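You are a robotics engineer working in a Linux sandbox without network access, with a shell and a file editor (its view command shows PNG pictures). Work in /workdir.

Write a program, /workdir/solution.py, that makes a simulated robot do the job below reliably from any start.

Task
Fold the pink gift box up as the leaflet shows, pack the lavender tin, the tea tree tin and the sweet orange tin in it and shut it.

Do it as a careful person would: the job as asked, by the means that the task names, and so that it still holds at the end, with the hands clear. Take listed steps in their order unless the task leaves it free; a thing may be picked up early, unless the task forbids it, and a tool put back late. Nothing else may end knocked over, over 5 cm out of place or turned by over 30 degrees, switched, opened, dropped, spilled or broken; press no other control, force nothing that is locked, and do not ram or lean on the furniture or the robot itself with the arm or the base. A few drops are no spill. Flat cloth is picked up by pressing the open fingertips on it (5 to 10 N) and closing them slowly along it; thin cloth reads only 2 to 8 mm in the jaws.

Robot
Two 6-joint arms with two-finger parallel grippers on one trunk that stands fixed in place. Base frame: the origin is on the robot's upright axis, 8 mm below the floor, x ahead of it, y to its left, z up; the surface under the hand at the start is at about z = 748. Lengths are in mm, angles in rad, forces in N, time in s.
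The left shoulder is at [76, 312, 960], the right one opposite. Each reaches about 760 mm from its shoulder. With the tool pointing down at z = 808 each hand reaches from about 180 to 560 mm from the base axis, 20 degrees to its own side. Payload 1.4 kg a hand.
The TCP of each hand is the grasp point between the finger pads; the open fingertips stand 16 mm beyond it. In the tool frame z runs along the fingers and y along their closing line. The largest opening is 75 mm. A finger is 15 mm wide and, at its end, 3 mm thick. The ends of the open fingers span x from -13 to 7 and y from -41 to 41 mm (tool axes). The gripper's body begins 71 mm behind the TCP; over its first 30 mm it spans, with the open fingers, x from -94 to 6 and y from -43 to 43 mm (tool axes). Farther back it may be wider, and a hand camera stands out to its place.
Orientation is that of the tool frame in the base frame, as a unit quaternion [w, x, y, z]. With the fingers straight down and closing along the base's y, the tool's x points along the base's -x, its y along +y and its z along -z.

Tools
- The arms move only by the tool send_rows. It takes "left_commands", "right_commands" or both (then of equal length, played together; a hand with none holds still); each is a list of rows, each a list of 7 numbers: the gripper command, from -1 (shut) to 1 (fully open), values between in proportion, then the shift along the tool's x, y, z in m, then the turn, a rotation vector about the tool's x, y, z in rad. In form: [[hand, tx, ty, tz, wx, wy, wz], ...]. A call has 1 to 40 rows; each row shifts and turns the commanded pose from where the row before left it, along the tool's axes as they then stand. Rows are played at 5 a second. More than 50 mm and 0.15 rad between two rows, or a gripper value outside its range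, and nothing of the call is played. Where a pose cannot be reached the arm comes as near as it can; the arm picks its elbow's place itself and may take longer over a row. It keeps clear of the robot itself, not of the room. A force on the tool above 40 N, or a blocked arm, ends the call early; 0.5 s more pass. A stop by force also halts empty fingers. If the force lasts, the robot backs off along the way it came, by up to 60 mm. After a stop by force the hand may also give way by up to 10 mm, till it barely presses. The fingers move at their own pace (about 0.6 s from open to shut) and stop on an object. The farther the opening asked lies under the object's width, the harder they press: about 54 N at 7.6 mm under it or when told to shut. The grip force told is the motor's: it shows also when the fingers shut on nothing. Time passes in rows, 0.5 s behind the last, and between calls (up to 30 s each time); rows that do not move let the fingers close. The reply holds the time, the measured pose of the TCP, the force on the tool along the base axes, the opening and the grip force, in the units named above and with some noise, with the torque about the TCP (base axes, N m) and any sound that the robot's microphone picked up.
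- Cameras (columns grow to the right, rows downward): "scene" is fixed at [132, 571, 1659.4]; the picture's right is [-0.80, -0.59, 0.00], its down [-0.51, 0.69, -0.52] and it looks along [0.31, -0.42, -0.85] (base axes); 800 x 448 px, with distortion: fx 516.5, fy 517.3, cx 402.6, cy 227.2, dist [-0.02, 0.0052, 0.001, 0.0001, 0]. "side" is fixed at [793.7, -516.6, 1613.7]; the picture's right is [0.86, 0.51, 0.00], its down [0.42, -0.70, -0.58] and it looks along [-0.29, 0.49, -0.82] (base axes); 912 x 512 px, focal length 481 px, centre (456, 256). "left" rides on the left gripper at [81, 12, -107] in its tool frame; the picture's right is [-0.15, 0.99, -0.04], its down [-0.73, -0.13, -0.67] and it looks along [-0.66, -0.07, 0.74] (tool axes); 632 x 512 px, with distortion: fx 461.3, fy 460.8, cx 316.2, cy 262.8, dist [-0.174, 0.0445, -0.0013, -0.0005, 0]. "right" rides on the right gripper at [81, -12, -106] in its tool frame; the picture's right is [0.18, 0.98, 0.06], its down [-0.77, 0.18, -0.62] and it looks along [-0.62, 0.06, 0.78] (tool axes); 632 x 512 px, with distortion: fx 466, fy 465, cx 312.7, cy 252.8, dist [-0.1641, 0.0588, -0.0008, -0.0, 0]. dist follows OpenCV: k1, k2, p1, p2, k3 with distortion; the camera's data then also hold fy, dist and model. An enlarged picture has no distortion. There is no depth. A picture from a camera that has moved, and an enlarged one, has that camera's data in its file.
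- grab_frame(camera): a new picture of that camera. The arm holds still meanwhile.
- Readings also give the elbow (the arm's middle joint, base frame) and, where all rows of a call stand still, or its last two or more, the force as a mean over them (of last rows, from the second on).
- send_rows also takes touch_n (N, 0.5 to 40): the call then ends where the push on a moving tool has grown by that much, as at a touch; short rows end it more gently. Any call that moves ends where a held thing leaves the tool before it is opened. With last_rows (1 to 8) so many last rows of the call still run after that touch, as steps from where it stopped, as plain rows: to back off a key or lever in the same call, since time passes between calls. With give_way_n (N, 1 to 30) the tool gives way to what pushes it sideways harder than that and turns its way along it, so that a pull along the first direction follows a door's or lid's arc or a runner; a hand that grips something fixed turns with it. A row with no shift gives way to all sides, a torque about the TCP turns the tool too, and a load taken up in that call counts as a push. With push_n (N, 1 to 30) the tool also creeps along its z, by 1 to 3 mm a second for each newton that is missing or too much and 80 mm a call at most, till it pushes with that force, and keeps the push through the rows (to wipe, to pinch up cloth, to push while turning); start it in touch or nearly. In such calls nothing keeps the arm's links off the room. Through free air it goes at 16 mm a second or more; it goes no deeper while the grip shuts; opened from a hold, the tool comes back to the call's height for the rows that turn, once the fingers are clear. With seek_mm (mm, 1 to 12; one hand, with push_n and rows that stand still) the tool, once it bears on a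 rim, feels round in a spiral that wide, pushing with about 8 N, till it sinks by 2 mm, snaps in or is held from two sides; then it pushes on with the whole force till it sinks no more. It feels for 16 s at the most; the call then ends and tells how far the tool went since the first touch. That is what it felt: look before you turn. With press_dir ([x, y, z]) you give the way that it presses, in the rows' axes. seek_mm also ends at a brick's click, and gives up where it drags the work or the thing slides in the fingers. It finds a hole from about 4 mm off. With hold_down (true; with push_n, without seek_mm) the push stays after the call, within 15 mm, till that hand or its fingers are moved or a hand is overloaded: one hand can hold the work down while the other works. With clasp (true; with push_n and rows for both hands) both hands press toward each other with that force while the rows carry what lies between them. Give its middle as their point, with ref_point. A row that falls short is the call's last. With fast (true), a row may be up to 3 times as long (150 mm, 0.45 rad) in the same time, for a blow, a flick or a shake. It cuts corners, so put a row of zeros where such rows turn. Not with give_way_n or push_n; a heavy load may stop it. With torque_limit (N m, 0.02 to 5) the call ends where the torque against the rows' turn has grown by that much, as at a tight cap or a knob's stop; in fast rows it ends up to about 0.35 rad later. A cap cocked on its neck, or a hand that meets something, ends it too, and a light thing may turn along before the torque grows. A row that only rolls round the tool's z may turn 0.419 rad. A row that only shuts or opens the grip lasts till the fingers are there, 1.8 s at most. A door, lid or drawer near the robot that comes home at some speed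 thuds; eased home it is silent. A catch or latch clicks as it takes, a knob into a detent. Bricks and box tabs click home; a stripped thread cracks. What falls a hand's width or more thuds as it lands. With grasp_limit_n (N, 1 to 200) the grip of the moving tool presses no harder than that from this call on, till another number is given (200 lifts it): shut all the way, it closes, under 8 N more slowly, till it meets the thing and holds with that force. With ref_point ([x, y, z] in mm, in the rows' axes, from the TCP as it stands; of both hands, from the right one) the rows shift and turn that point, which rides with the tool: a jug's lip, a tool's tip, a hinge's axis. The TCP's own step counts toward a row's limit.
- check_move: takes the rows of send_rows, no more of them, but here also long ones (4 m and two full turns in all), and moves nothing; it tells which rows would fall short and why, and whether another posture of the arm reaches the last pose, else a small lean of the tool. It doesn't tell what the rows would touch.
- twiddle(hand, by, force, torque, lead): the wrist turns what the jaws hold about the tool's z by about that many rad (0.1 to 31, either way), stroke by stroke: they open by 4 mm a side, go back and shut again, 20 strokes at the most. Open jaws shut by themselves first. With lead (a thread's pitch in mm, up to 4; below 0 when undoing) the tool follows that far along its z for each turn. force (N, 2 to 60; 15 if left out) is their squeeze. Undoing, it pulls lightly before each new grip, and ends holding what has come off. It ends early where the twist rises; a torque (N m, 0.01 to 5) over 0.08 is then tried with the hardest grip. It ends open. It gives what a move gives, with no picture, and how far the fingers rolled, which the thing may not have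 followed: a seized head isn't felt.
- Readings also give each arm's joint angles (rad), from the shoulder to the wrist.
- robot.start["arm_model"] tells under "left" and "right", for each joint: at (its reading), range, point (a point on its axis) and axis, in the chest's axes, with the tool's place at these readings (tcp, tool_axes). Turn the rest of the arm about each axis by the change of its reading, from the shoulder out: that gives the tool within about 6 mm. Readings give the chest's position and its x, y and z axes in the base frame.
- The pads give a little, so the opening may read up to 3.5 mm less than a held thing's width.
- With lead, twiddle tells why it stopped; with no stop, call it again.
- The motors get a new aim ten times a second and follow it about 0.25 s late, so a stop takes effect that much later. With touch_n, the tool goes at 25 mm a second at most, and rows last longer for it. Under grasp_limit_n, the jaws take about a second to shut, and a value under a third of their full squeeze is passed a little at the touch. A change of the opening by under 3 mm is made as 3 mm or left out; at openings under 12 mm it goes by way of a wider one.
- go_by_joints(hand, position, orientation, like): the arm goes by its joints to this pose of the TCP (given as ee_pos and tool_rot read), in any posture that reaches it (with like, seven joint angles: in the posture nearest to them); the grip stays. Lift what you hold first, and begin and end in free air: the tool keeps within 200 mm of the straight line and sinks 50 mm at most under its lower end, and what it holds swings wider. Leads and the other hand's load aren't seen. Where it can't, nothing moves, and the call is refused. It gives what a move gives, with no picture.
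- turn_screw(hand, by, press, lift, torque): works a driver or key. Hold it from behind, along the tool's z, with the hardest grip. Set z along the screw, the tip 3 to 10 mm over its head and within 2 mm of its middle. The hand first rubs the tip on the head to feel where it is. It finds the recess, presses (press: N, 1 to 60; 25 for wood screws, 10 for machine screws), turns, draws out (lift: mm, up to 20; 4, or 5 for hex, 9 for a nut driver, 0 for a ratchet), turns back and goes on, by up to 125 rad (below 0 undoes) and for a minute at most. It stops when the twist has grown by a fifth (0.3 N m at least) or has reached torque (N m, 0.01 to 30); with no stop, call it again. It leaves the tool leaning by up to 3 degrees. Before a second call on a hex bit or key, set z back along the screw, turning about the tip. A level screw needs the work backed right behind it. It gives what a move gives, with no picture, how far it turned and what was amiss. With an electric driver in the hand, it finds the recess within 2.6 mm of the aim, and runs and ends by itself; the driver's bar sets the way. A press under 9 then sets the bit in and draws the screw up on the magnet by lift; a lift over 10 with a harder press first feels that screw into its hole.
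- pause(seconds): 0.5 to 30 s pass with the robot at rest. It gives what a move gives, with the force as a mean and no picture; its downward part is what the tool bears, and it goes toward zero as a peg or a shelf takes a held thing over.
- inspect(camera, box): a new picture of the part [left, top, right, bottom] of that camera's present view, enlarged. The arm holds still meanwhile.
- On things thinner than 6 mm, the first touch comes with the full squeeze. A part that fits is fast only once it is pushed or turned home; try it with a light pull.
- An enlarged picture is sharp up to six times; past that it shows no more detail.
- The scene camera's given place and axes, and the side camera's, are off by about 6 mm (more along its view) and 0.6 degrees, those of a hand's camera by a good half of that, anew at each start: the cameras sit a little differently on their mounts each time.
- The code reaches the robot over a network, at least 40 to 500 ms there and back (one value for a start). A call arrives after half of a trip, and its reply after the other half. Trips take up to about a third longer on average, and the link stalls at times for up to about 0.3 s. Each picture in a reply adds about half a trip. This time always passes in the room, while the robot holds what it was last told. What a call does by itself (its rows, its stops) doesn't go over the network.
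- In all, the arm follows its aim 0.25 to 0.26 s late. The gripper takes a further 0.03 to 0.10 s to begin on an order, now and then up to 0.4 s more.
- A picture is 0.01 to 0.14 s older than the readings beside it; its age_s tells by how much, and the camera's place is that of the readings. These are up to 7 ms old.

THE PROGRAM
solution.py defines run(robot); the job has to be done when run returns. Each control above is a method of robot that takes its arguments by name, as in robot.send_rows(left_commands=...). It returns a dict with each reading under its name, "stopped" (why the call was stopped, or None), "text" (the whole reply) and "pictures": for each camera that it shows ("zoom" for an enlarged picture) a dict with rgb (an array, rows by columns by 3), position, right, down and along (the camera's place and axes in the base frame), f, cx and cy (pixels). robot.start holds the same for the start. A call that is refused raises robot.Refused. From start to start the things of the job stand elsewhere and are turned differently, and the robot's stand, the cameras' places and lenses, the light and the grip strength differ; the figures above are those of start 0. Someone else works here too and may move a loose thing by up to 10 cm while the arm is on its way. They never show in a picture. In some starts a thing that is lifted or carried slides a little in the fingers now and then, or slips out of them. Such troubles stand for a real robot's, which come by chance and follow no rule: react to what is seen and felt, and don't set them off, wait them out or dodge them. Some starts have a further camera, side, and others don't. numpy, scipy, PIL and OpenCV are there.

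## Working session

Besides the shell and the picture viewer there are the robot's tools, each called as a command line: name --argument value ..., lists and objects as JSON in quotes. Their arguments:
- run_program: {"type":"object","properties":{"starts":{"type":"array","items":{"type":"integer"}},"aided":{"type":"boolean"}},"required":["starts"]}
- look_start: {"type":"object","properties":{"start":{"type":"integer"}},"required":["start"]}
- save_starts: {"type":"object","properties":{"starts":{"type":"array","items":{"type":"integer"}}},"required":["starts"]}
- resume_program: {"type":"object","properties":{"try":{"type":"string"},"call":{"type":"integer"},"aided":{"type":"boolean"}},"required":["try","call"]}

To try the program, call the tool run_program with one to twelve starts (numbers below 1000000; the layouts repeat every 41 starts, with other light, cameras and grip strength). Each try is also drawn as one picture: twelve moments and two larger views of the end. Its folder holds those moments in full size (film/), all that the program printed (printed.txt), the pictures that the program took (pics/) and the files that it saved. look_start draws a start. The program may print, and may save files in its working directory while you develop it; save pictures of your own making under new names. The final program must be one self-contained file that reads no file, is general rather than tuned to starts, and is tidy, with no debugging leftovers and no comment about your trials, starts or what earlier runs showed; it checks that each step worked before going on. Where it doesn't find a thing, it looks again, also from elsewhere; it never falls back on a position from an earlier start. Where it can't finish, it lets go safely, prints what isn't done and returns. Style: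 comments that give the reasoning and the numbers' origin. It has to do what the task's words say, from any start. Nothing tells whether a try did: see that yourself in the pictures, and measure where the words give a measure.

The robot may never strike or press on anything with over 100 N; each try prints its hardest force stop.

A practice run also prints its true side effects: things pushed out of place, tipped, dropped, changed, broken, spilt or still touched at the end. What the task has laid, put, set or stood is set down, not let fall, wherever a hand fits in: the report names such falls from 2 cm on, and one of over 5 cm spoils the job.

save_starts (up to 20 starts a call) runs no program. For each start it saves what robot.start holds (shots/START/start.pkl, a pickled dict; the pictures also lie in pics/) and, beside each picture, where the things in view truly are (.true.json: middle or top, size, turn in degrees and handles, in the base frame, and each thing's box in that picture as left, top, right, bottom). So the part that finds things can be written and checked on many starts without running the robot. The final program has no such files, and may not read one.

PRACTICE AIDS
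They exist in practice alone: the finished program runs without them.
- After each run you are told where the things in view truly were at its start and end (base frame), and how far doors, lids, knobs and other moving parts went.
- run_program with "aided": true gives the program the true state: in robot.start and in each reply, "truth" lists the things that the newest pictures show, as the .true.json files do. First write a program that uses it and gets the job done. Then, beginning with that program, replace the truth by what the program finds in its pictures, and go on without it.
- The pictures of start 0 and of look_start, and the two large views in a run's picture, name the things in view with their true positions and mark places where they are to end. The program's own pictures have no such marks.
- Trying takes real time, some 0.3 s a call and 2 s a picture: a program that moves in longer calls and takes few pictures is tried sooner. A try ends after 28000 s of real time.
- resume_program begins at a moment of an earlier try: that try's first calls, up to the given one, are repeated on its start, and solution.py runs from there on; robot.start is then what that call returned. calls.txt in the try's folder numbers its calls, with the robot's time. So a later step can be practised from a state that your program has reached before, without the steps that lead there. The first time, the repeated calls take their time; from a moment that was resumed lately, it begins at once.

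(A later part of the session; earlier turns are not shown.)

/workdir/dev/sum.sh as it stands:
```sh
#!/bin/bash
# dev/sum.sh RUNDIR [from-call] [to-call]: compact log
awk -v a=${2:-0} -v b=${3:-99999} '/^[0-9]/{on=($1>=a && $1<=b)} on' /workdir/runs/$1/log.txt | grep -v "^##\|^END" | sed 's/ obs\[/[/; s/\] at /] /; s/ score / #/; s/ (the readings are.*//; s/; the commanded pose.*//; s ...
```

run_program --starts '[0,1,5,12,13,17,18,14]' --aided true

```text
start 0: the program ran to its end; ended at 249 s after 172 calls; force stops 0; side effects: none; picture: runs/094_start0/film.png
truly, at the start (base frame, mm): pink gift box middle [417.0, -132.0, 750.0], turned -137.0 degrees; lavender tin middle [503.0, 106.0, 762.0], turned -173.0 degrees; pink gift box inside top [418.0, -133.0, 751.0], turned -137.0 degrees; tea tree tin middle [528.0, 195.0, 762.0], turned -112.0 degrees; sweet orange tin middle [489.0, 283.0, 762.0], turned -107.0 degrees; pink gift box right front ear middle [269.0, -150.0, 750.0], turned to -0.0 degrees (shut 90.0, open 0.0); pink gift box front wall middle [358.0, -69.0, 750.0], turned to -0.0 degrees (shut 90.0, open 0.0); pink gift box wall top middle [340.0, -49.0, 750.0], turned to -0.0 degrees (shut 90.0, open 0.0); pink gift box right side middle [328.0, -214.0, 750.0], turned to 0.0 degrees (shut 90.0, open 0.0); pink gift box inner wall middle [321.0, -30.0, 750.0], turned to -0.0 degrees (shut 90.0, open 0.0); pink gift box right back ear middle [387.0, -276.0, 750.0], turned to 0.0 degrees (shut 90.0, open 0.0); pink gift box back wall middle [475.0, -195.0, 750.0], turned to -0.0 degrees (shut 90.0, open 0.0); pink gift box left front ear middle [445.0, 14.0, 750.0], turned to -0.0 degrees (shut 90.0, open 0.0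); pink gift box left side middle [505.0, -50.0, 750.0], turned to 0.0 degrees (shut 90.0, open 0.0); pink gift box left back ear middle [563.0, -112.0, 750.0], turned to 0.0 degrees (shut 90.0, open 0.0); pink gift box right lid wing middle [452.0, -330.0, 750.0], turned to 0.0 degrees (shut 90.0, open 0.0)
truly, at the end (base frame, mm): pink gift box middle [405.0, -146.0, 750.0], turned -137.0 degrees; lavender tin middle [503.0, 106.0, 762.0], turned -173.0 degrees; pink gift box inside top [406.0, -147.0, 751.0], turned -137.0 degrees; tea tree tin middle [528.0, 195.0, 762.0], turned -112.0 degrees; sweet orange tin middle [489.0, 283.0, 762.0], turned -107.0 degrees; pink gift box back wall middle [463.0, -209.0, 750.0], turned to -0.0 degrees (shut 90.0, open 0.0); pink gift box lid middle [518.0, -267.0, 750.0], turned to -0.0 degrees (shut 90.0, open 0.0); pink gift box left back ear middle [551.0, -126.0, 750.0], turned to 0.0 degrees (shut 90.0, open 0.0); pink gift box left side middle [493.0, -64.0, 750.0], turned to 0.5 degrees (shut 90.0, open 0.0); pink gift box right back ear middle [375.0, -291.0, 750.0], turned to 0.0 degrees (shut 90.0, open 0.0); pink gift box right side middle [317.0, -229.0, 750.0], turned to 0.0 degrees (shut 90.0, open 0.0); pink gift box front wall middle [346.0, -84.0, 750.0], turned to 0.0 degrees (shut 90.0, open 0.0); pink gift box left lid wing middle [600.0, -194.0, 750.0], turned to 0.0 degrees (shut 90.0, open 0.0); pink gift box right lid wing middle [440.0, -344.0, 750.0], turned to 0.0 degrees (shut 90.0, open 0.0); pink gift box wall top middle [327.0, -64.0, 750.0], turned to -0.0 degrees (shut 90.0, open 0.0); pink gift box lid flap middle [570.0, -323.0, 750.0], turned to 0.0 degrees (shut 90.0, open 0.0)
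truly, parts that move: pink gift box right front ear turns from 90 (shut) to 0 (open) degrees: -0 at the start, -0 to -0 on the way, 0 at the end; pink gift box front wall turns from 90 (shut) to 0 (open) degrees: -0 at the start, -0 to -0 on the way, 0 at the end; pink gift box wall top turns from 90 (shut) to 0 (open) degrees: -0 at the start, -0 to -0 on the way, -0 at the end; pink gift box right side turns from 90 (shut) to 0 (open) degrees: 0 at the start, 0 to 0 on the way, 0 at the end; pink gift box inner wall turns from 90 (shut) to 0 (open) degrees: -0 at the start, -0 to -0 on the way, -0 at the end; pink gift box right back ear turns from 90 (shut) to 0 (open) degrees: 0 at the start, 0 to 0 on the way, 0 at the end; pink gift box back wall turns from 90 (shut) to 0 (open) degrees: -0 at the start, -0 to -0 on the way, -0 at the end; pink gift box left front ear turns from 90 (shut) to 0 (open) degrees: -0 at the start, -0 to -0 on the way, 0 at the end
trouble: the box is not as it was
trouble: the box is not as it was
trouble: the box is not as it was
trouble: the box is not as it was
trouble: the box is not as it was

start 1: the program ran to its end; ended at 1858 s after 1233 calls; force stops 0; side effects: none; picture: runs/094_start1/film.png
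truly, at the start (base frame, mm): pink gift box middle [349.0, -151.0, 734.0], turned 174.0 degrees; lavender tin middle [360.0, 245.0, 746.0], turned 104.0 degrees; pink gift box inside top [349.0, -152.0, 735.0], turned 174.0 degrees; tea tree tin middle [504.0, 167.0, 746.0], turned -113.0 degrees; sweet orange tin middle [426.0, 185.0, 746.0], turned 41.0 degrees; pink gift box front wall middle [358.0, -65.0, 734.0], turned to -0.0 degrees (shut 90.0, open 0.0); pink gift box wall top middle [360.0, -38.0, 734.0], turned to -0.0 degrees (shut 90.0, open 0.0); pink gift box inner wall middle [363.0, -11.0, 734.0], turned to -0.0 degrees (shut 90.0, open 0.0); pink gift box right front ear middle [238.0, -51.0, 734.0], turned to -0.0 degrees (shut 90.0, open 0.0); pink gift box right side middle [229.0, -138.0, 734.0], turned to 0.0 degrees (shut 90.0, open 0.0); pink gift box back wall middle [340.0, -236.0, 734.0], turned to -0.0 degrees (shut 90.0, open 0.0); tin tray middle [441.0, 192.0, 738.0], turned -123.0 degrees; pink gift box left front ear middle [478.0, -76.0, 734.0], turned to -0.0 degrees (shut 90.0, open 0.0); pink gift box left side middle [469.0, -163.0, 734.0], turned to 0.0 degrees (shut 90.0, open 0.0); pink gift box right back ear middle [220.0, -223.0, 734.0], turned to 0.0 degrees (shut 90.0, open 0.0); pink gift box left back ear middle [460.0, -248.0, 734.0], turned to 0.0 degrees (shut 90.0, open 0.0)
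truly, at the end (base frame, mm): pink gift box middle [397.0, -71.0, 734.0], turned 170.0 degrees; lavender tin middle [451.0, -82.0, 744.0], turned 170.0 degrees; pink gift box inside top [397.0, -73.0, 735.0], turned 170.0 degrees; tea tree tin middle [342.0, -66.0, 744.0], turned -138.0 degrees; sweet orange tin middle [397.0, -75.0, 744.0], turned 157.0 degrees; pink gift box back wall middle [387.0, -133.0, 758.0], turned to 87.2 degrees (shut 90.0, open 0.0); pink gift box right back ear middle [319.0, -117.0, 758.0], turned to 89.4 degrees (shut 90.0, open 0.0); tin tray middle [441.0, 192.0, 738.0], turned -123.0 degrees; pink gift box left back ear middle [456.0, -140.0, 758.0], turned to 89.4 degrees (shut 90.0, open 0.0); pink gift box lid middle [396.0, -78.0, 783.0], turned to 91.3 degrees (shut 90.0, open 0.0); pink gift box right lid wing middle [306.0, -60.0, 766.0], turned to 89.8 degrees (shut 90.0, open 0.0); pink gift box right side middle [302.0, -55.0, 758.0], turned to 89.4 degrees (shut 90.0, open 0.0); purple washcloth middle [635.0, -338.0, 760.0], its own corners [[647.0, -332.0, 743.0], [735.0, -322.0, 751.0], [744.0, -302.0, 759.0], [540.0, -256.0, 760.0]], 25% lying open; small wicker basket middle [631.0, -328.0, 767.0], turned -102.0 degrees; pink gift box left lid wing middle [487.0, -90.0, 766.0], turned to 93.1 degrees (shut 90.0, open 0.0); pink gift box left side middle [493.0, -87.0, 758.0], turned to 89.4 degrees (shut 90.0, open 0.0)
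truly, parts that move: pink gift box front wall turns from 90 (shut) to 0 (open) degrees: -0 at the start, -1.6 to 91.3 on the way, 89.4 at the end; pink gift box wall top turns from 90 (shut) to 0 (open) degrees: -0 at the start, -0 to 93.2 on the way, 85.4 at the end; pink gift box inner wall turns from 90 (shut) to 0 (open) degrees: -0 at the start, -0 to 110.7 on the way, 93.7 at the end; pink gift box right front ear turns from 90 (shut) to 0 (open) degrees: -0 at the start, -43.3 to 147.4 on the way, 89.6 at the end; pink gift box right side turns from 90 (shut) to 0 (open) degrees: 0 at the start, 0 to 152.7 on the way, 89.4 at the end; pink gift box back wall turns from 90 (shut) to 0 (open) degrees: -0 at the start, -2.4 to 90.5 on the way, 87.2 at the end; pink gift box left front ear turns from 90 (shut) to 0 (open) degrees: -0 at the start, -40.6 to 137.7 on the way, 90.1 at the end; pink gift box left side turns from 90 (shut) to 0 (open) degrees: 0 at the start, 0 to 151.5 on the way, 89.4 at the end
trouble: the lavender tin is not where it was

start 5: the program ran to its end; ended at 1280 s after 931 calls; force stops 0; side effects: none; picture: runs/094_start5/film.png
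truly, at the start (base frame, mm): pink gift box middle [435.0, -111.0, 746.0], turned 159.0 degrees; lavender tin middle [526.0, 176.0, 758.0], turned -146.0 degrees; pink gift box inside top [434.0, -113.0, 747.0], turned 159.0 degrees; tea tree tin middle [585.0, 154.0, 758.0], turned 108.0 degrees; sweet orange tin middle [663.0, 108.0, 758.0], turned 118.0 degrees; pink gift box back wall middle [404.0, -191.0, 746.0], turned to -0.0 degrees (shut 90.0, open 0.0); pink gift box right back ear middle [292.0, -148.0, 746.0], turned to 0.0 degrees (shut 90.0, open 0.0); pink gift box lid middle [376.0, -267.0, 746.0], turned to -0.0 degrees (shut 90.0, open 0.0); pink gift box right lid wing middle [272.0, -230.0, 746.0], turned to 0.0 degrees (shut 90.0, open 0.0); pink gift box right side middle [322.0, -68.0, 746.0], turned to -0.0 degrees (shut 90.0, open 0.0); pink gift box lid flap middle [348.0, -338.0, 746.0], turned to 0.0 degrees (shut 90.0, open 0.0); pink gift box left back ear middle [517.0, -234.0, 746.0], turned to 0.0 degrees (shut 90.0, open 0.0); pink gift box left lid wing middle [477.0, -308.0, 746.0], turned to 0.0 degrees (shut 90.0, open 0.0); pink gift box front wall middle [466.0, -31.0, 746.0], turned to -0.0 degrees (shut 90.0, open 0.0); pink gift box right front ear middle [354.0, 13.0, 746.0], turned to -0.0 degrees (shut 90.0, open 0.0); pink gift box left side middle [548.0, -155.0, 746.0], turned to 0.0 degrees (shut 90.0, open 0.0)
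truly, at the end (base frame, mm): pink gift box middle [400.0, -169.0, 746.0], turned 179.0 degrees; lavender tin middle [526.0, 176.0, 758.0], turned -146.0 degrees; pink gift box inside top [399.0, -170.0, 747.0], turned 179.0 degrees; tea tree tin middle [585.0, 154.0, 758.0], turned 108.0 degrees; sweet orange tin middle [663.0, 108.0, 758.0], turned 118.0 degrees; pink gift box left back ear middle [468.0, -230.0, 770.0], turned to 86.3 degrees (shut 90.0, open 0.0); pink gift box right back ear middle [329.0, -227.0, 769.0], turned to 87.0 degrees (shut 90.0, open 0.0); pink gift box back wall middle [398.0, -254.0, 746.0], turned to -0.0 degrees (shut 90.0, open 0.0); pink gift box lid middle [396.0, -335.0, 746.0], turned to 0.0 degrees (shut 90.0, open 0.0); pink gift box wall top middle [401.0, -110.0, 794.0], turned to 90.9 degrees (shut 90.0, open 0.0); pink gift box left side middle [496.0, -171.0, 770.0], turned to 90.0 degrees (shut 90.0, open 0.0); pink gift box right side middle [303.0, -167.0, 770.0], turned to 90.2 degrees (shut 90.0, open 0.0); pink gift box left lid wing middle [506.0, -340.0, 746.0], turned to 0.0 degrees (shut 90.0, open 0.0); pink gift box inner wall middle [401.0, -114.0, 770.0], turned to 88.2 degrees (shut 90.0, open 0.0); pink gift box right lid wing middle [287.0, -336.0, 746.0], turned to 0.0 degrees (shut 90.0, open 0.0); pink gift box lid flap middle [395.0, -411.0, 746.0], turned to 0.1 degrees (shut 90.0, open 0.0)
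truly, parts that move: pink gift box back wall turns from 90 (shut) to 0 (open) degrees: -0 at the start, -0.3 to 0.4 on the way, -0 at the end; pink gift box right back ear turns from 90 (shut) to 0 (open) degrees: 0 at the start, -58.8 to 147.6 on the way, 87 at the end; pink gift box lid turns from 90 (shut) to 0 (open) degrees: -0 at the start, -0.1 to 0.2 on the way, 0 at the end; pink gift box right lid wing turns from 90 (shut) to 0 (open) degrees: 0 at the start, 0 to 0 on the way, 0 at the end; pink gift box right side turns from 90 (shut) to 0 (open) degrees: -0 at the start, -0 to 157 on the way, 90.2 at the end; pink gift box lid flap turns from 90 (shut) to 0 (open) degrees: 0 at the start, 0 to 0.2 on the way, 0.1 at the end; pink gift box left back ear turns from 90 (shut) to 0 (open) degrees: 0 at the start, -42.4 to 137.7 on the way, 86.3 at the end; pink gift box left lid wing turns from 90 (shut) to 0 (open) degrees: 0 at the start, 0 to 0 on the way, 0 at the end
trouble: the box is not as it was

start 12: the program ran to its end; ended at 1336 s after 888 calls; force stops 0; side effects: none; picture: runs/094_start12/film.png
truly, at the start (base frame, mm): pink gift box middle [459.0, -233.0, 751.0], turned 139.0 degrees; lavender tin middle [624.0, 131.0, 763.0], turned -148.0 degrees; pink gift box inside top [458.0, -234.0, 753.0], turned 139.0 degrees; tea tree tin middle [581.0, 211.0, 763.0], turned -50.0 degrees; sweet orange tin middle [628.0, 29.0, 763.0], turned 45.0 degrees; pink gift box right back ear middle [312.0, -219.0, 751.0], turned to 0.0 degrees (shut 90.0, open 0.0); pink gift box right side middle [368.0, -154.0, 751.0], turned to 0.0 degrees (shut 90.0, open 0.0); pink gift box right lid wing middle [266.0, -289.0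, 751.0], turned to 0.0 degrees (shut 90.0, open 0.0); pink gift box back wall middle [403.0, -298.0, 751.0], turned to -0.0 degrees (shut 90.0, open 0.0); pink gift box right front ear middle [425.0, -88.0, 751.0], turned to -0.0 degrees (shut 90.0, open 0.0); pink gift box lid middle [351.0, -359.0, 751.0], turned to -0.0 degrees (shut 90.0, open 0.0); pink gift box front wall middle [515.0, -168.0, 751.0], turned to -0.0 degrees (shut 90.0, open 0.0); pink gift box wall top middle [533.0, -147.0, 751.0], turned to -0.0 degrees (shut 90.0, open 0.0); pink gift box lid flap middle [301.0, -416.0, 751.0], turned to 0.0 degrees (shut 90.0, open 0.0); pink gift box inner wall middle [550.0, -127.0, 751.0], turned to -0.0 degrees (shut 90.0, open 0.0); pink gift box left back ear middle [495.0, -376.0, 751.0], turned to 0.0 degrees (shut 90.0, open 0.0)
truly, at the end (base frame, mm): pink gift box middle [383.0, -136.0, 751.0], turned 178.0 degrees; lavender tin middle [624.0, 131.0, 763.0], turned -148.0 degrees; pink gift box inside top [383.0, -138.0, 753.0], turned 178.0 degrees; tea tree tin middle [581.0, 211.0, 763.0], turned -50.0 degrees; sweet orange tin middle [628.0, 29.0, 763.0], turned 45.0 degrees; pink gift box right side middle [286.0, -132.0, 775.0], turned to 89.2 degrees (shut 90.0, open 0.0); pink gift box right back ear middle [311.0, -192.0, 776.0], turned to 89.0 degrees (shut 90.0, open 0.0); pink gift box right front ear middle [318.0, -75.0, 776.0], turned to 89.6 degrees (shut 90.0, open 0.0); pink gift box wall top middle [385.0, -77.0, 799.0], turned to 86.9 degrees (shut 90.0, open 0.0); pink gift box inner wall middle [385.0, -81.0, 776.0], turned to 92.2 degrees (shut 90.0, open 0.0); pink gift box front wall middle [385.0, -74.0, 775.0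], turned to 89.4 degrees (shut 90.0, open 0.0); pink gift box right lid wing middle [267.0, -301.0, 751.0], turned to 0.1 degrees (shut 90.0, open 0.0); pink gift box back wall middle [380.0, -222.0, 751.0], turned to 0.0 degrees (shut 90.0, open 0.0); pink gift box left back ear middle [451.0, -201.0, 776.0], turned to 81.8 degrees (shut 90.0, open 0.0); pink gift box lid middle [377.0, -302.0, 751.0], turned to -0.0 degrees (shut 90.0, open 0.0); pink gift box left front ear middle [453.0, -80.0, 776.0], turned to 89.6 degrees (shut 90.0, open 0.0)
truly, parts that move: pink gift box right back ear turns from 90 (shut) to 0 (open) degrees: 0 at the start, -74.8 to 158.1 on the way, 89 at the end; pink gift box right side turns from 90 (shut) to 0 (open) degrees: 0 at the start, 0 to 161.4 on the way, 89.2 at the end; pink gift box right lid wing turns from 90 (shut) to 0 (open) degrees: 0 at the start, 0 to 0.1 on the way, 0.1 at the end; pink gift box back wall turns from 90 (shut) to 0 (open) degrees: -0 at the start, -0.3 to 0.8 on the way, 0 at the end; pink gift box right front ear turns from 90 (shut) to 0 (open) degrees: -0 at the start, -74.8 to 135.6 on the way, 89.6 at the end; pink gift box lid turns from 90 (shut) to 0 (open) degrees: -0 at the start, -0.1 to 0.4 on the way, -0 at the end; pink gift box front wall turns from 90 (shut) to 0 (open) degrees: -0 at the start, -2.6 to 90.8 on the way, 89.4 at the end; pink gift box wall top turns from 90 (shut) to 0 (open) degrees: -0 at the start, -0.1 to 87.7 on the way, 86.9 at the end

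start 13: the program ran to its end; ended at 1667 s after 1226 calls; force stops 0; side effects: none; picture: runs/094_start13/film.png
truly, at the start (base frame, mm): pink gift box middle [339.0, -30.0, 749.0], turned 175.0 degrees; lavender tin middle [376.0, 262.0, 761.0], turned 176.0 degrees; pink gift box inside top [339.0, -32.0, 750.0], turned 175.0 degrees; tea tree tin middle [330.0, 328.0, 761.0], turned -95.0 degrees; sweet orange tin middle [330.0, 430.0, 761.0], turned 76.0 degrees; pink gift box right side middle [219.0, -21.0, 749.0], turned to 0.0 degrees (shut 90.0, open 0.0); tin tray middle [355.0, 331.0, 753.0], turned 7.0 degrees; pink gift box right front ear middle [226.0, 66.0, 749.0], turned to -0.0 degrees (shut 90.0, open 0.0); pink gift box front wall middle [346.0, 55.0, 749.0], turned to -0.0 degrees (shut 90.0, open 0.0); pink gift box right back ear middle [212.0, -106.0, 749.0], turned to 0.0 degrees (shut 90.0, open 0.0); pink gift box back wall middle [332.0, -116.0, 749.0], turned to -0.0 degrees (shut 90.0, open 0.0); pink gift box wall top middle [348.0, 82.0, 749.0], turned to -0.0 degrees (shut 90.0, open 0.0); pink gift box inner wall middle [350.0, 109.0, 749.0], turned to -0.0 degrees (shut 90.0, open 0.0); pink gift box right lid wing middle [217.0, -190.0, 749.0], turned to 0.0 degrees (shut 90.0, open 0.0); pink gift box lid middle [326.0, -196.0, 749.0], turned to -0.0 degrees (shut 90.0, open 0.0); pink gift box left side middle [459.0, -40.0, 749.0], turned to 0.0 degrees (shut 90.0, open 0.0)
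truly, at the end (base frame, mm): pink gift box middle [389.0, -74.0, 749.0], turned 177.0 degrees; lavender tin middle [445.0, -79.0, 759.0], turned -92.0 degrees; pink gift box inside top [389.0, -76.0, 750.0], turned 177.0 degrees; tea tree tin middle [336.0, -74.0, 759.0], turned -81.0 degrees; sweet orange tin middle [407.0, -77.0, 769.0], turned -14.0 degrees; tin tray middle [355.0, 331.0, 753.0], turned 7.0 degrees; pink gift box right back ear middle [317.0, -130.0, 773.0], turned to 89.4 degrees (shut 90.0, open 0.0); pink gift box back wall middle [386.0, -137.0, 773.0], turned to 87.3 degrees (shut 90.0, open 0.0); pink gift box left back ear middle [455.0, -136.0, 773.0], turned to 89.4 degrees (shut 90.0, open 0.0); pink gift box lid middle [389.0, -82.0, 797.0], turned to 92.4 degrees (shut 90.0, open 0.0); pink gift box right lid wing middle [296.0, -74.0, 779.0], turned to 88.1 degrees (shut 90.0, open 0.0); pink gift box right side middle [293.0, -70.0, 773.0], turned to 90.1 degrees (shut 90.0, open 0.0); box leaflet middle [669.0, 367.0, 880.0], turned -80.0 degrees; pink gift box left lid wing middle [481.0, -83.0, 779.0], turned to 88.9 degrees (shut 90.0, open 0.0); pink gift box left side middle [485.0, -79.0, 773.0], turned to 90.2 degrees (shut 90.0, open 0.0); pink gift box wall top middle [392.0, -16.0, 797.0], turned to 88.4 degrees (shut 90.0, open 0.0)
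truly, parts that move: pink gift box right side turns from 90 (shut) to 0 (open) degrees: 0 at the start, 0 to 160.2 on the way, 90.1 at the end; pink gift box right front ear turns from 90 (shut) to 0 (open) degrees: -0 at the start, -75.7 to 136.3 on the way, 89.6 at the end; pink gift box front wall turns from 90 (shut) to 0 (open) degrees: -0 at the start, -2.5 to 90.7 on the way, 89.4 at the end; pink gift box right back ear turns from 90 (shut) to 0 (open) degrees: 0 at the start, -75.6 to 156.8 on the way, 89.4 at the end; pink gift box back wall turns from 90 (shut) to 0 (open) degrees: -0 at the start, -1.8 to 90.5 on the way, 87.3 at the end; pink gift box wall top turns from 90 (shut) to 0 (open) degrees: -0 at the start, -0.1 to 89.6 on the way, 88.4 at the end; pink gift box inner wall turns from 90 (shut) to 0 (open) degrees: -0 at the start, -0 to 110.1 on the way, 90.7 at the end; pink gift box right lid wing turns from 90 (shut) to 0 (open) degrees: 0 at the start, 0 to 152.9 on the way, 88.1 at the end
trouble: the tea tree tin is not where it was
trouble: the tea tree tin is not where it was
trouble: the tea tree tin is not where it was
trouble: the tea tree tin is not where it was
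trouble: the tea tree tin is not where it was
trouble: the tea tree tin is not where it was

start 17: the program ran to its end; ended at 1092 s after 568 calls; force stops 0; side effects: none; picture: runs/094_start17/film.png
truly, at the start (base frame, mm): pink gift box middle [326.0, -320.0, 746.0], turned 171.0 degrees; lavender tin middle [373.0, 65.0, 758.0], turned 163.0 degrees; pink gift box inside top [325.0, -321.0, 748.0], turned 171.0 degrees; tea tree tin middle [367.0, 0.0, 758.0], turned -166.0 degrees; sweet orange tin middle [325.0, -93.0, 758.0], turned 43.0 degrees; tin tray middle [357.0, 8.0, 750.0], turned -14.0 degrees; pink gift box back wall middle [312.0, -404.0, 746.0], turned to -0.0 degrees (shut 90.0, open 0.0); pink gift box right side middle [207.0, -300.0, 746.0], turned to 0.0 degrees (shut 90.0, open 0.0); pink gift box right back ear middle [193.0, -384.0, 746.0], turned to 0.0 degrees (shut 90.0, open 0.0); pink gift box front wall middle [340.0, -235.0, 746.0], turned to -0.0 degrees (shut 90.0, open 0.0); pink gift box right front ear middle [221.0, -214.0, 746.0], turned to -0.0 degrees (shut 90.0, open 0.0); pink gift box wall top middle [344.0, -208.0, 746.0], turned to -0.0 degrees (shut 90.0, open 0.0); pink gift box lid middle [299.0, -484.0, 746.0], turned to -0.0 degrees (shut 90.0, open 0.0); pink gift box left side middle [445.0, -339.0, 746.0], turned to 0.0 degrees (shut 90.0, open 0.0); pink gift box inner wall middle [348.0, -182.0, 746.0], turned to -0.0 degrees (shut 90.0, open 0.0); pink gift box right lid wing middle [190.0, -469.0, 746.0], turned to 0.0 degrees (shut 90.0, open 0.0)
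truly, at the end (base frame, mm): pink gift box middle [366.0, -307.0, 747.0], turned 173.0 degrees; lavender tin middle [373.0, 65.0, 758.0], turned 163.0 degrees; pink gift box inside top [366.0, -308.0, 748.0], turned 173.0 degrees; tea tree tin middle [367.0, 0.0, 758.0], turned -166.0 degrees; sweet orange tin middle [325.0, -93.0, 758.0], turned 43.0 degrees; pink gift box right side middle [267.0, -295.0, 770.0], turned to 82.4 degrees (shut 90.0, open 0.0); pink gift box right back ear middle [240.0, -370.0, 768.0], turned to -42.1 degrees (shut 90.0, open 0.0); pink gift box right front ear middle [303.0, -239.0, 774.0], turned to 87.6 degrees (shut 90.0, open 0.0); pink gift box back wall middle [356.0, -392.0, 747.0], turned to -0.1 degrees (shut 90.0, open 0.0); pink gift box left side middle [465.0, -318.0, 770.0], turned to 82.2 degrees (shut 90.0, open 0.0); pink gift box left front ear middle [444.0, -253.0, 774.0], turned to 81.4 degrees (shut 90.0, open 0.0); pink gift box left back ear middle [473.0, -398.0, 768.0], turned to -40.6 degrees (shut 90.0, open 0.0); pink gift box lid middle [346.0, -472.0, 746.0], turned to 0.1 degrees (shut 90.0, open 0.0); pink gift box front wall middle [376.0, -221.0, 747.0], turned to 0.0 degrees (shut 90.0, open 0.0); pink gift box right lid wing middle [237.0, -462.0, 747.0], turned to 0.1 degrees (shut 90.0, open 0.0); pink gift box wall top middle [379.0, -194.0, 746.0], turned to -0.0 degrees (shut 90.0, open 0.0)
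truly, parts that move: pink gift box back wall turns from 90 (shut) to 0 (open) degrees: -0 at the start, -1.3 to 1 on the way, -0.1 at the end; pink gift box right side turns from 90 (shut) to 0 (open) degrees: 0 at the start, 0 to 161 on the way, 82.4 at the end; pink gift box right back ear turns from 90 (shut) to 0 (open) degrees: 0 at the start, -78.6 to 0.3 on the way, -42.1 at the end; pink gift box front wall turns from 90 (shut) to 0 (open) degrees: -0 at the start, -3.5 to 1 on the way, 0 at the end; pink gift box right front ear turns from 90 (shut) to 0 (open) degrees: -0 at the start, -78.6 to 135.7 on the way, 87.6 at the end; pink gift box wall top turns from 90 (shut) to 0 (open) degrees: -0 at the start, -0.1 to 1.4 on the way, -0 at the end; pink gift box lid turns from 90 (shut) to 0 (open) degrees: -0 at the start, -0.4 to 0.4 on the way, 0.1 at the end; pink gift box left side turns from 90 (shut) to 0 (open) degrees: 0 at the start, 0 to 162.1 on the way, 82.2 at the end
trouble: right hand would fall short: row 6, 7 (row 6: the arm would meet the robot's body; short by 12.0 mm and 0.0 rad; no clear posture reaches the last pose from here; it does with the tool turned by [0.122, 0.227, -0.052] rad about the base axes)
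trouble: right hand would fall short: row 6, 7 (row 6: the arm would meet the robot's body; short by 12.0 mm and 0.0 rad; no clear posture reaches the last pose from here; it does with the tool turned by [0.122, 0.227, -0.052] rad about the base axes)
trouble: right hand would fall short: row 6, 7 (row 6: the arm would meet the robot's body; short by 12.0 mm and 0.0 rad; no clear posture reaches the last pose from here; it does with the tool turned by [0.122, 0.227, -0.052] rad about the base axes)
trouble: right hand would fall short: row 6, 7 (row 6: the arm would meet the robot's body; short by 12.0 mm and 0.0 rad; no clear posture reaches the last pose from here; it does with the tool turned by [0.122, 0.227, -0.052] rad about the base axes)

start 18: the program ran to its end; ended at 1458 s after 982 calls; force stops 0; side effects: none; picture: runs/094_start18/film.png
truly, at the start (base frame, mm): pink gift box middle [495.0, -85.0, 742.0], turned -155.0 degrees; lavender tin middle [440.0, 213.0, 754.0], turned -11.0 degrees; pink gift box inside top [496.0, -87.0, 743.0], turned -155.0 degrees; tea tree tin middle [414.0, 400.0, 754.0], turned -140.0 degrees; sweet orange tin middle [423.0, 280.0, 754.0], turned -51.0 degrees; tin tray middle [436.0, 301.0, 746.0], turned -164.0 degrees; pink gift box right front ear middle [349.0, -56.0, 742.0], turned to -0.0 degrees (shut 90.0, open 0.0); pink gift box right side middle [385.0, -136.0, 742.0], turned to 0.0 degrees (shut 90.0, open 0.0); pink gift box wall top middle [448.0, 18.0, 742.0], turned to -0.0 degrees (shut 90.0, open 0.0); pink gift box front wall middle [459.0, -7.0, 742.0], turned to -0.0 degrees (shut 90.0, open 0.0); pink gift box inner wall middle [436.0, 42.0, 742.0], turned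 to -0.0 degrees (shut 90.0, open 0.0); pink gift box right back ear middle [421.0, -213.0, 742.0], turned to 0.0 degrees (shut 90.0, open 0.0); box leaflet middle [684.0, 363.0, 873.0], turned -94.0 degrees; pink gift box back wall middle [531.0, -163.0, 742.0], turned to -0.0 degrees (shut 90.0, open 0.0); pink gift box right lid wing middle [466.0, -284.0, 742.0], turned to 0.0 degrees (shut 90.0, open 0.0); pink gift box left front ear middle [568.0, 45.0, 742.0], turned to -0.0 degrees (shut 90.0, open 0.0)
truly, at the end (base frame, mm): pink gift box middle [378.0, -91.0, 742.0], turned -173.0 degrees; lavender tin middle [440.0, 213.0, 754.0], turned -11.0 degrees; pink gift box inside top [378.0, -93.0, 744.0], turned -173.0 degrees; tea tree tin middle [414.0, 400.0, 754.0], turned -140.0 degrees; sweet orange tin middle [423.0, 280.0, 754.0], turned -51.0 degrees; pink gift box right back ear middle [316.0, -160.0, 766.0], turned to 86.8 degrees (shut 90.0, open 0.0); pink gift box right side middle [282.0, -104.0, 766.0], turned to 89.8 degrees (shut 90.0, open 0.0); pink gift box right lid wing middle [291.0, -273.0, 742.0], turned to 0.1 degrees (shut 90.0, open 0.0); pink gift box right front ear middle [303.0, -42.0, 766.0], turned to 89.6 degrees (shut 90.0, open 0.0); pink gift box back wall middle [389.0, -176.0, 742.0], turned to -0.0 degrees (shut 90.0, open 0.0); pink gift box wall top middle [370.0, -33.0, 790.0], turned to 89.8 degrees (shut 90.0, open 0.0); pink gift box lid middle [399.0, -256.0, 742.0], turned to 0.0 degrees (shut 90.0, open 0.0); pink gift box inner wall middle [371.0, -37.0, 766.0], turned to 89.3 degrees (shut 90.0, open 0.0); pink gift box front wall middle [370.0, -30.0, 766.0], turned to 89.4 degrees (shut 90.0, open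 0.0); pink gift box left back ear middle [455.0, -143.0, 766.0], turned to 82.4 degrees (shut 90.0, open 0.0); pink gift box lid flap middle [409.0, -332.0, 742.0], turned to 0.0 degrees (shut 90.0, open 0.0)
truly, parts that move: pink gift box right front ear turns from 90 (shut) to 0 (open) degrees: -0 at the start, -44.3 to 138.2 on the way, 89.6 at the end; pink gift box right side turns from 90 (shut) to 0 (open) degrees: 0 at the start, 0 to 152.9 on the way, 89.8 at the end; pink gift box wall top turns from 90 (shut) to 0 (open) degrees: -0 at the start, -0.1 to 89.8 on the way, 89.8 at the end; pink gift box front wall turns from 90 (shut) to 0 (open) degrees: -0 at the start, -1.6 to 90.7 on the way, 89.4 at the end; pink gift box inner wall turns from 90 (shut) to 0 (open) degrees: -0 at the start, -0 to 111.2 on the way, 89.3 at the end; pink gift box right back ear turns from 90 (shut) to 0 (open) degrees: 0 at the start, -44.7 to 137.7 on the way, 86.8 at the end; pink gift box back wall turns from 90 (shut) to 0 (open) degrees: -0 at the start, -2.9 to 0.7 on the way, -0 at the end; pink gift box right lid wing turns from 90 (shut) to 0 (open) degrees: 0 at the start, 0 to 0.1 on the way, 0.1 at the end

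start 14: the program ran to its end; ended at 1850 s after 1208 calls; force stops 0; side effects: none; picture: runs/094_start14/film.png
truly, at the start (base frame, mm): pink gift box middle [466.0, -81.0, 748.0], turned 174.0 degrees; lavender tin middle [451.0, 225.0, 760.0], turned 103.0 degrees; pink gift box inside top [466.0, -83.0, 750.0], turned 174.0 degrees; tea tree tin middle [495.0, 178.0, 760.0], turned 8.0 degrees; sweet orange tin middle [377.0, 261.0, 760.0], turned 35.0 degrees; tin tray middle [447.0, 236.0, 752.0], turned -128.0 degrees; pink gift box right side middle [346.0, -69.0, 748.0], turned to 0.0 degrees (shut 90.0, open 0.0); pink gift box right front ear middle [354.0, 18.0, 748.0], turned to -0.0 degrees (shut 90.0, open 0.0); pink gift box right back ear middle [337.0, -154.0, 748.0], turned to 0.0 degrees (shut 90.0, open 0.0); pink gift box inner wall middle [479.0, 58.0, 748.0], turned to -0.0 degrees (shut 90.0, open 0.0); pink gift box wall top middle [477.0, 32.0, 748.0], turned to -0.0 degrees (shut 90.0, open 0.0); pink gift box front wall middle [474.0, 4.0, 748.0], turned to -0.0 degrees (shut 90.0, open 0.0); pink gift box right lid wing middle [340.0, -239.0, 748.0], turned to 0.0 degrees (shut 90.0, open 0.0); pink gift box back wall middle [457.0, -166.0, 748.0], turned to -0.0 degrees (shut 90.0, open 0.0); pink gift box lid middle [449.0, -247.0, 748.0], turned to -0.0 degrees (shut 90.0, open 0.0); pink gift box left front ear middle [594.0, -6.0, 748.0], turned to -0.0 degrees (shut 90.0, open 0.0)
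truly, at the end (base frame, mm): pink gift box middle [404.0, -120.0, 748.0], turned 178.0 degrees; lavender tin middle [451.0, 225.0, 760.0], turned 103.0 degrees; pink gift box inside top [404.0, -122.0, 750.0], turned 178.0 degrees; tea tree tin middle [495.0, 178.0, 760.0], turned 8.0 degrees; sweet orange tin middle [377.0, 261.0, 760.0], turned 35.0 degrees; pink gift box lid flap middle [397.0, -288.0, 877.0], turned to 73.9 degrees (shut 90.0, open 0.0); pink gift box right lid wing middle [307.0, -243.0, 835.0], turned to 91.0 degrees (shut 90.0, open 0.0); pink gift box lid middle [398.0, -257.0, 821.0], turned to 0.8 degrees (shut 90.0, open 0.0); pink gift box left lid wing middle [490.0, -251.0, 835.0], turned to 91.7 degrees (shut 90.0, open 0.0); pink gift box right back ear middle [332.0, -177.0, 772.0], turned to 87.5 degrees (shut 90.0, open 0.0); pink gift box wall top middle [407.0, -62.0, 796.0], turned to 88.0 degrees (shut 90.0, open 0.0); pink gift box right side middle [308.0, -116.0, 772.0], turned to 89.9 degrees (shut 90.0, open 0.0); pink gift box back wall middle [401.0, -199.0, 765.0], turned to 43.3 degrees (shut 90.0, open 0.0); pink gift box right front ear middle [339.0, -59.0, 772.0], turned to 89.6 degrees (shut 90.0, open 0.0); pink gift box inner wall middle [406.0, -66.0, 773.0], turned to 91.2 degrees (shut 90.0, open 0.0); pink gift box front wall middle [407.0, -58.0, 772.0], turned to 89.4 degrees (shut 90.0, open 0.0)
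truly, parts that move: pink gift box right side turns from 90 (shut) to 0 (open) degrees: 0 at the start, 0 to 158.8 on the way, 89.9 at the end; pink gift box right front ear turns from 90 (shut) to 0 (open) degrees: -0 at the start, -71.6 to 136.2 on the way, 89.6 at the end; pink gift box right back ear turns from 90 (shut) to 0 (open) degrees: 0 at the start, -71.5 to 146.5 on the way, 87.5 at the end; pink gift box inner wall turns from 90 (shut) to 0 (open) degrees: -0 at the start, -0 to 110.7 on the way, 91.2 at the end; pink gift box wall top turns from 90 (shut) to 0 (open) degrees: -0 at the start, -0 to 91.7 on the way, 88 at the end; pink gift box front wall turns from 90 (shut) to 0 (open) degrees: -0 at the start, -4 to 90 on the way, 89.4 at the end; pink gift box right lid wing turns from 90 (shut) to 0 (open) degrees: 0 at the start, 0 to 156.3 on the way, 91 at the end; pink gift box back wall turns from 90 (shut) to 0 (open) degrees: -0 at the start, -0.5 to 90.5 on the way, 43.3 at the end
trouble: the lavender tin is not where it was
trouble: the lavender tin is not where it was
trouble: the lavender tin is not where it was
trouble: the lavender tin is not where it was
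trouble: the lavender tin is not where it was
trouble: the lavender tin is not where it was
trouble: the lavender tin is not where it was
trouble: the lavender tin is not where it was
trouble: the lavender tin is not where it was
```

```bash
cd /workdir; for s in 0 5 12 18; do grep "^EXC" runs/094_start$s/log.txt | cut -c1-200; done; dev/sum.sh 094_start0 | cut -c1-200 | head -8; dev/sum.sh 094_start12 470 | cut -c1-190 | head -24
```

```text
EXC Failed('the side- does not stay up') ['fold_sides:2389', 'fold_up:2384']
EXC Failed("the front's tabs do not click home") ['fold_front:2405']
EXC Failed("the front's tabs do not click home") ['fold_front:2405']
EXC Failed("the front's tabs do not click home") ['fold_front:2405']

76 RAISE_PANEL s- 163 #22 TROUBLE the box is not as it was 22 [ 'raise_panel', 'glance', 'glance'] [4] 411,-133,223
92 RAISE_PANEL s- 163 #22 TROUBLE the box is not as it was 22 [ 'raise_panel', 'glance', 'glance'] [4] 411,-133,223
106 RAISE_PANEL s- 163 #22 TROUBLE the box is not as it was 22 [ 'raise_panel', 'glance', 'glance'] [4] 411,-133,223
120 RAISE_PANEL s- 163 #22 TROUBLE the box is not as it was 22 [ 'raise_panel', 'glance', 'glance'] [4] 411,-133,223
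134 RAISE_PANEL s- 163 #22 TROUBLE the box is not as it was 22 [ 'raise_panel', 'glance', 'glance'] [4] 411,-133,223
148 RAISE_PANEL s- 163 #22 [4] 400,-146,223 EXC Failed('the side- does not stay up') ['fold_sides:2389', 'fold_up:2384']

499 RAISE_PANEL inner 50 #16 [4] 376,-224,175 inner=30/26^50
524 CARRY 385,-135,178 #24 [4] 383,-139,178
545 ROLL_FRONT #21  !! 579 heard: click, click [4] 385,-138,178 front=55/90 top=50/80 inner=59/99 s+=90 s-=90
596 ROLL_FRONT #20 [10] 384,-137,178 top=50/85 inner=71/94 fe+=82/90 fe-=83/90
653 ROLL_FRONT #20 [10] 385,-136,178
712 ROLL_FRONT #21 [10] 385,-135,178
771 ROLL_FRONT #21 [10] 386,-135,178
830 ROLL_FRONT #21 [10] 386,-134,178 EXC Failed("the front's tabs do not click home") ['fold_front:2405']
```

```bash
cd /workdir && sed -n '/^class Sketch/,$p' src/35_edges.py; grep -n "outcomes\|SPRUNG =\|RAISED =\|STANDS\|def front_stands" -A1 src/70_front.py | head -40; for s in 5 18; do dev/sum.sh 094_start$s | grep "ROLL_FRONT" | head -2 | cut -c1-170; done
```

```text
class Sketch:
    """Where pink should end in a view of the box.

    It ends at the box's silhouette, and on both sides of a cut edge, which is black and white.
    Each edge point therefore comes twice: with pink to its one side, and to its other.
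    """

    def __init__(self, view, x):
        self.pose, (origin, turn) = view.pose(x), view.belief.box_pose(x)
        R, t = map(np.array, zip(*panel_poses(view.belief.angles(x)).values()))
        self.R, self.t = turn @ R, t @ turn.T + origin
        R = self.R[EDGE_OWNERS]
        self.points = np.einsum("nij,nj->ni", R, EDGE_POINTS) + self.t[EDGE_OWNERS]
        normals, faces = np.einsum("nij,nj->ni", R, EDGE_NORMALS), R[:, :, 2]
        rays, along = self.points - self.pose[0], np.cross(normals, faces)
        self.aside = unit(np.cross(rays, along))
        # Half the width of a cut face that is turned to the camera; below 0, that of pink card.
        self.strip = -SKIN * np.where(
            EDGE_CUT, np.abs(np.sum(faces * self.aside, 1)) * np.sign(np.sum(rays * normals, 1)), 0.6)
        inward = np.r_[self.aside, -self.aside]
        ends = np.r_[self.points, self.points] + np.tile(self.strip, 2)[:, None] * inward
        self.lines = view.pixels(ends + [0 * ends, -inward, np.r_[along, along]], self.pose)

    def depth(self, points):
        """How far behind each point its ray meets the card; infinite if it does not."""
        rays = points - self.pose[0]
        start, way = (self.pose[0] - self.t)[:, None] @ self.R, unit(rays) @ self.R
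        length = -start[..., 2] / (way[..., 2] + 1e-12)
        hit = panel_at(start + length[..., None] * way) == np.arange(len(NAMES))[:, None]
        return np.where(hit, length, np.inf).min(0) - np.linalg.norm(rays, axis=1)

    def seen(self, names):
        """Which of these panels' edges no card hides."""
        far, near = np.isfinite([[self.depth(self.points + step * side * self.aside) for side in (1, -1)]
                                 for step in (3.8, 0.8)])
        return (far & (~(far | near)[::-1] | (self.strip > 0.7)) & (self.depth(self.points) > -0.5)
                & np.isin(NAMES, names)[EDGE_OWNERS]).ravel()


def normals_of(pixels, outside, along):
    """Unit steps across edges in a picture, from inside to outside."""
    across = unit(along - pixels) @ [[0, 1], [-1, 0]]
    return across * np.where(np.sum(across * (outside - pixels), 1) < 0, -1, 1)[:, None]


def best_match(A, offsets, finest, tries, rng):
    """Pick for each edge point one of its candidate offsets so that all agree with A @ z.

    z has a unit normal prior. The search anneals from several draws of that prior and returns
    the chosen offsets with their weights (near 1: agrees, near 0: hidden or mismatched).
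    """
    U, S, _ = np.linalg.svd(A, full_matrices=False)
    A = (U * S)[:, S > 0.3]
    rows, best = np.arange(len(A)), None
    reach = np.linalg.norm(A, axis=1)
    for attempt in range(tries):
        z = rng.normal(size=A.shape[1]) * (attempt > 0)
        for share in np.r_[np.geomspace(0.8, 0.02, 11), 0, 0]:
            scale = finest + share * reach
            chosen = offsets[rows, np.abs(offsets - (A @ z)[:, None]).argmin(1)]
            weight = 1 / (1 + ((chosen - A @ z) / (2 * scale)) ** 2) ** 2
            weighted = A * (weight / scale ** 2)[:, None]
            z = np.linalg.solve(weighted.T @ A + np.eye(len(z)), weighted.T @ chosen)
        score = weight.sum() - z @ z / 2
        if best is None or score > best[0]:
            best = score, chosen, weight
    return best[1:]


def align(view, index, outline, contrast, noise, least):
    """Update the belief so that a model's edges lie on the picture's.

    outline(x) gives the edges' pixels at the state x, the pixels of points a little outside
    them, of points a little along them, and which of them can be seen. contrast(grid)
    scores the places on a line across each edge. Returns each edge point's agreement; with
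    less than `least` of it in all, the belief stays as it was.
    """
    belief = view.belief
    index = index[np.diag(belief.P)[index] > 1e-12]
    values, vectors = np.linalg.eigh(belief.P[np.ix_(index, index)])
    root = vectors * np.sqrt(np.maximum(values, 0))
    rng = np.random.default_rng(0)
    before, x = (belief.x, belief.P), belief.x
    for stage in range(3):
        pixels, outside, along, seen = outline(x)
        across = normals_of(pixels, outside, along)
        seen = seen() & view.inside(pixels, -30 if stage == 0 else 3)
        agreement = np.zeros(len(pixels))
        if seen.sum() < least:
            break
        J = belief.jacobian(lambda x: np.sum(outline(x)[0] * across, 1)[seen], x, index)
        reach = int(min(70, 5 + 3 * np.linalg.norm(J @ root, axis=1).max()) if stage == 0 else 12 / stage)
        steps = np.arange(-reach - 4, reach + 4.1, 0.5)
        grid = pixels[seen, None] + across[seen, None] * steps[:, None]
        score = contrast(grid) * view.inside(grid)
        left, middle, right = score[:, :-2], score[:, 1:-1], score[:, 2:]
        peak = (middle > left) & (middle >= right) & (middle > 1)
        place = steps[1:-1] + 0.25 * (right - left) / np.maximum(2 * middle - left - right, 1e-6)
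        strongest = np.argsort(-middle * peak, axis=1)[:, :4]
        offsets = np.take_along_axis(np.where(peak, place, 1e3), strongest, 1)
        belief.x, belief.P = before
        chosen, agreement[seen] = best_match(J @ root, offsets + (J @ (x - belief.x)[index])[:, None],
                                             0.4 + 0.3 * noise, 12 if stage == 0 else 1, rng)
        belief.update(index, J, chosen, noise / np.sqrt(agreement[seen] + 1e-12))
        x = belief.x
    view.matched = pixels[seen], agreement[seen]  # DEV
    if agreement.sum() < least:
        belief.x, belief.P = before
        agreement[:] = 0
    return agreement


def fall(image, grid):
    """How much the image drops from inside to outside at each place of the grid's rows."""
    profile = cv2.GaussianBlur(sample(image, grid), (13, 1), 2.2)
    drop = np.zeros_like(profile)
    drop[:, 3:-3] = profile[:, :-6] - profile[:, 6:]
    return drop


# One finger's outline as its camera sees it (tool frame, y from the pad outward).
FINGER_OUTLINE = np.array([[7, 23.9, -50], [7, 7.9, -11.5], [7, 3.15, 16], [7, 0.4, 16],
                           [-6.8, 0.4, 16], [-39, 0.4, -31]])


def fit_fingers(view, opening):
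    """Correct a hand camera's place by where the black fingers show in its picture."""
    points, along = [], []
    for a, b, count in zip(FINGER_OUTLINE, FINGER_OUTLINE[1:], (6, 8, 3, 5, 8)):
        points += list(a + np.linspace(0, 1, count + 4)[2:-2, None] * (b - a))
        along += [unit(b - a)] * count
    points = np.array(points) + [0, opening / 2, 0]
    points, along = np.r_[points, points * [1, -1, 1]], np.r_[along, np.multiply(along, [-1, 1, -1])]

    def outline(x):
        pixels, ahead = view.pixels(np.array([points, points + along]), view.mount(x))
        return pixels, pixels + (ahead - pixels) @ [[0, 1], [-1, 0]], ahead, lambda: True

    dark = -view.smooth.max(2)
    return align(view, view.belief.at[view.camera, "camera"], outline,
                 lambda grid: fall(dark, grid) / 25, 1.2, 0.6 * len(points)).any()


def fit_box(view, names=NAMES):
    """Correct the belief by these panels' edges; returns how many edge points agree."""
    belief = view.belief

    def outline(x):
        sketch = Sketch(view, x)
        return *sketch.lines, lambda: sketch.seen(names) & view.shows(sketch.lines[0], -30)

    noise = 1.0 if max(belief.angles().values()) < 0.1 else 3.0    # px; folded edges are less true
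    belief.reset(belief.at["shake"], 0, [0.4] * 3 + [0.0012] * 3)
    agreement = align(view, np.r_[view.index, belief.at["box"], belief.at["creases"]], outline,
                      lambda grid: fall(view.pink, grid) / 0.06 * view.shows(grid), noise, 25)
    belief.reset(belief.at["shake"], 0, 0)
    return agreement.sum()


def edges_found(view, x, names=NAMES):
    """For each edge point that the view should show at the state x, whether it does: 0 to 1."""
    sketch = Sketch(view, x)
    lines = sketch.lines[:, sketch.seen(names) & view.shows(sketch.lines[0])]
    if not lines.size:
        return np.zeros(0)
    pink = sample(view.pink, lines[0, :, None] + normals_of(*lines)[:, None] * np.arange(-3, 4)[:, None])
    return np.clip((pink[:, :3] - pink[:, 4:]).max(1) / 0.08 - 0.5, 0, 1)


def evidence(views, x, names=NAMES):
    """Edges that show speak for the state x, and those that are missing against it."""
    return sum(np.sum(edges_found(view, x, names) - 0.35) for view in views)


LOOSE = rad(4.5)
FOUND = 0.6             # the box is where it is believed to be if this share of its edges shows


def fit_folds(views):
    """Correct the belief where some creases are too uncertain for their edges to be simply matched.

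    Those are searched one by one, from the floor outward. Returns the share of edges found.
    """
    belief = views[0].belief
    expected, spread = belief.angles(), belief.spreads()
    loose = [name for name in CREASES if spread[name] > LOOSE]

    def firm(skipped):
        return [name for name in NAMES if not any(name in carried(other) for other in skipped)]

    for view in views:
        fit_box(view, firm(loose))
    x, sure = belief.x.copy(), {}
    for turn, name in enumerate(loose * 2):
        angles = expected[name] + np.arange(-3 * spread[name], 3 * spread[name], rad(2))
        angles = angles[(angles < rad(172)) & (angles > rad(-80 if "ear" in name else -4))]
        scores = -((angles - expected[name]) / spread[name]) ** 2 / 2
        for number, x[belief.crease(name)] in enumerate(angles):
            scores[number] += evidence(views, x, firm(loose[turn + 1:]))
        best = x[belief.crease(name)] = angles[scores.argmax()]
        sure[name] = np.abs(angles[scores > scores.max() - 4] - best).max() < rad(12)
    for name in loose:
        belief.reset(belief.crease(name), x[belief.crease(name)], rad(4) if sure[name] else spread[name])
    names = firm([name for name in loose if not sure[name]])
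    for view in views if loose else ():
        fit_box(view, names)
    found = np.concatenate([edges_found(view, belief.x, names) for view in views])
    return found.sum() / (len(found) + 10)


def recognise(views):
    """Fit each outcome that the last step may have had and keep the best, if that shows well enough."""
    belief, fits = views[0].belief, []
    before = belief.snapshot()
    for outcome in belief.outcomes or [{}]:
        for name, (angle, spread) in outcome.items():
            belief.expect(name, rad(angle), spread)
        if fit_folds(views) > FOUND:
            fits.append((evidence(views, belief.x), belief.snapshot()))
        belief.restore(before)
    if fits:
        D("evidence", [round(fit[0]) for fit in fits])  # DEV
        belief.restore(max(fits, key=lambda fit: fit[0])[1])
        belief.outcomes = []
    return bool(fits)
73:SPRUNG = {"front": (52, 6), "top": (50, 0), "inner": (52, 18)}
74:RAISED = {"front": (40, 15), "inner": (28, 10)}
75-
--
93:    belief.outcomes = [caught(77), SPRUNG, RAISED, {"inner": (30, 15)}]
94-    rig.clicked = False
--
126:    belief.outcomes = [caught(90), SPRUNG]
127-    let_go(rig, arm)
--
130:def front_stands(belief):
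131-    """Unless the tabs hold it, the front wall springs back to about 50 degrees."""
482 ROLL_FRONT #12  !! 516 heard: click, click [10] 396,-171,179 front=55/90 top=50/80 inner=64/99^110 s+=90 fe-=84/90
539 ROLL_FRONT #13 [4] 397,-171,179 front=89 top=77/81 inner=103/98 fe-=90
499 ROLL_FRONT #14  !! 535 heard: click, click [4] 370,-93,189 front=89 top=77/80 inner=103/99^111 s+=90 s-=90 fe-=90
584 ROLL_FRONT #22 [4] 370,-92,188 front=89 top=77/88 inner=103/92
```

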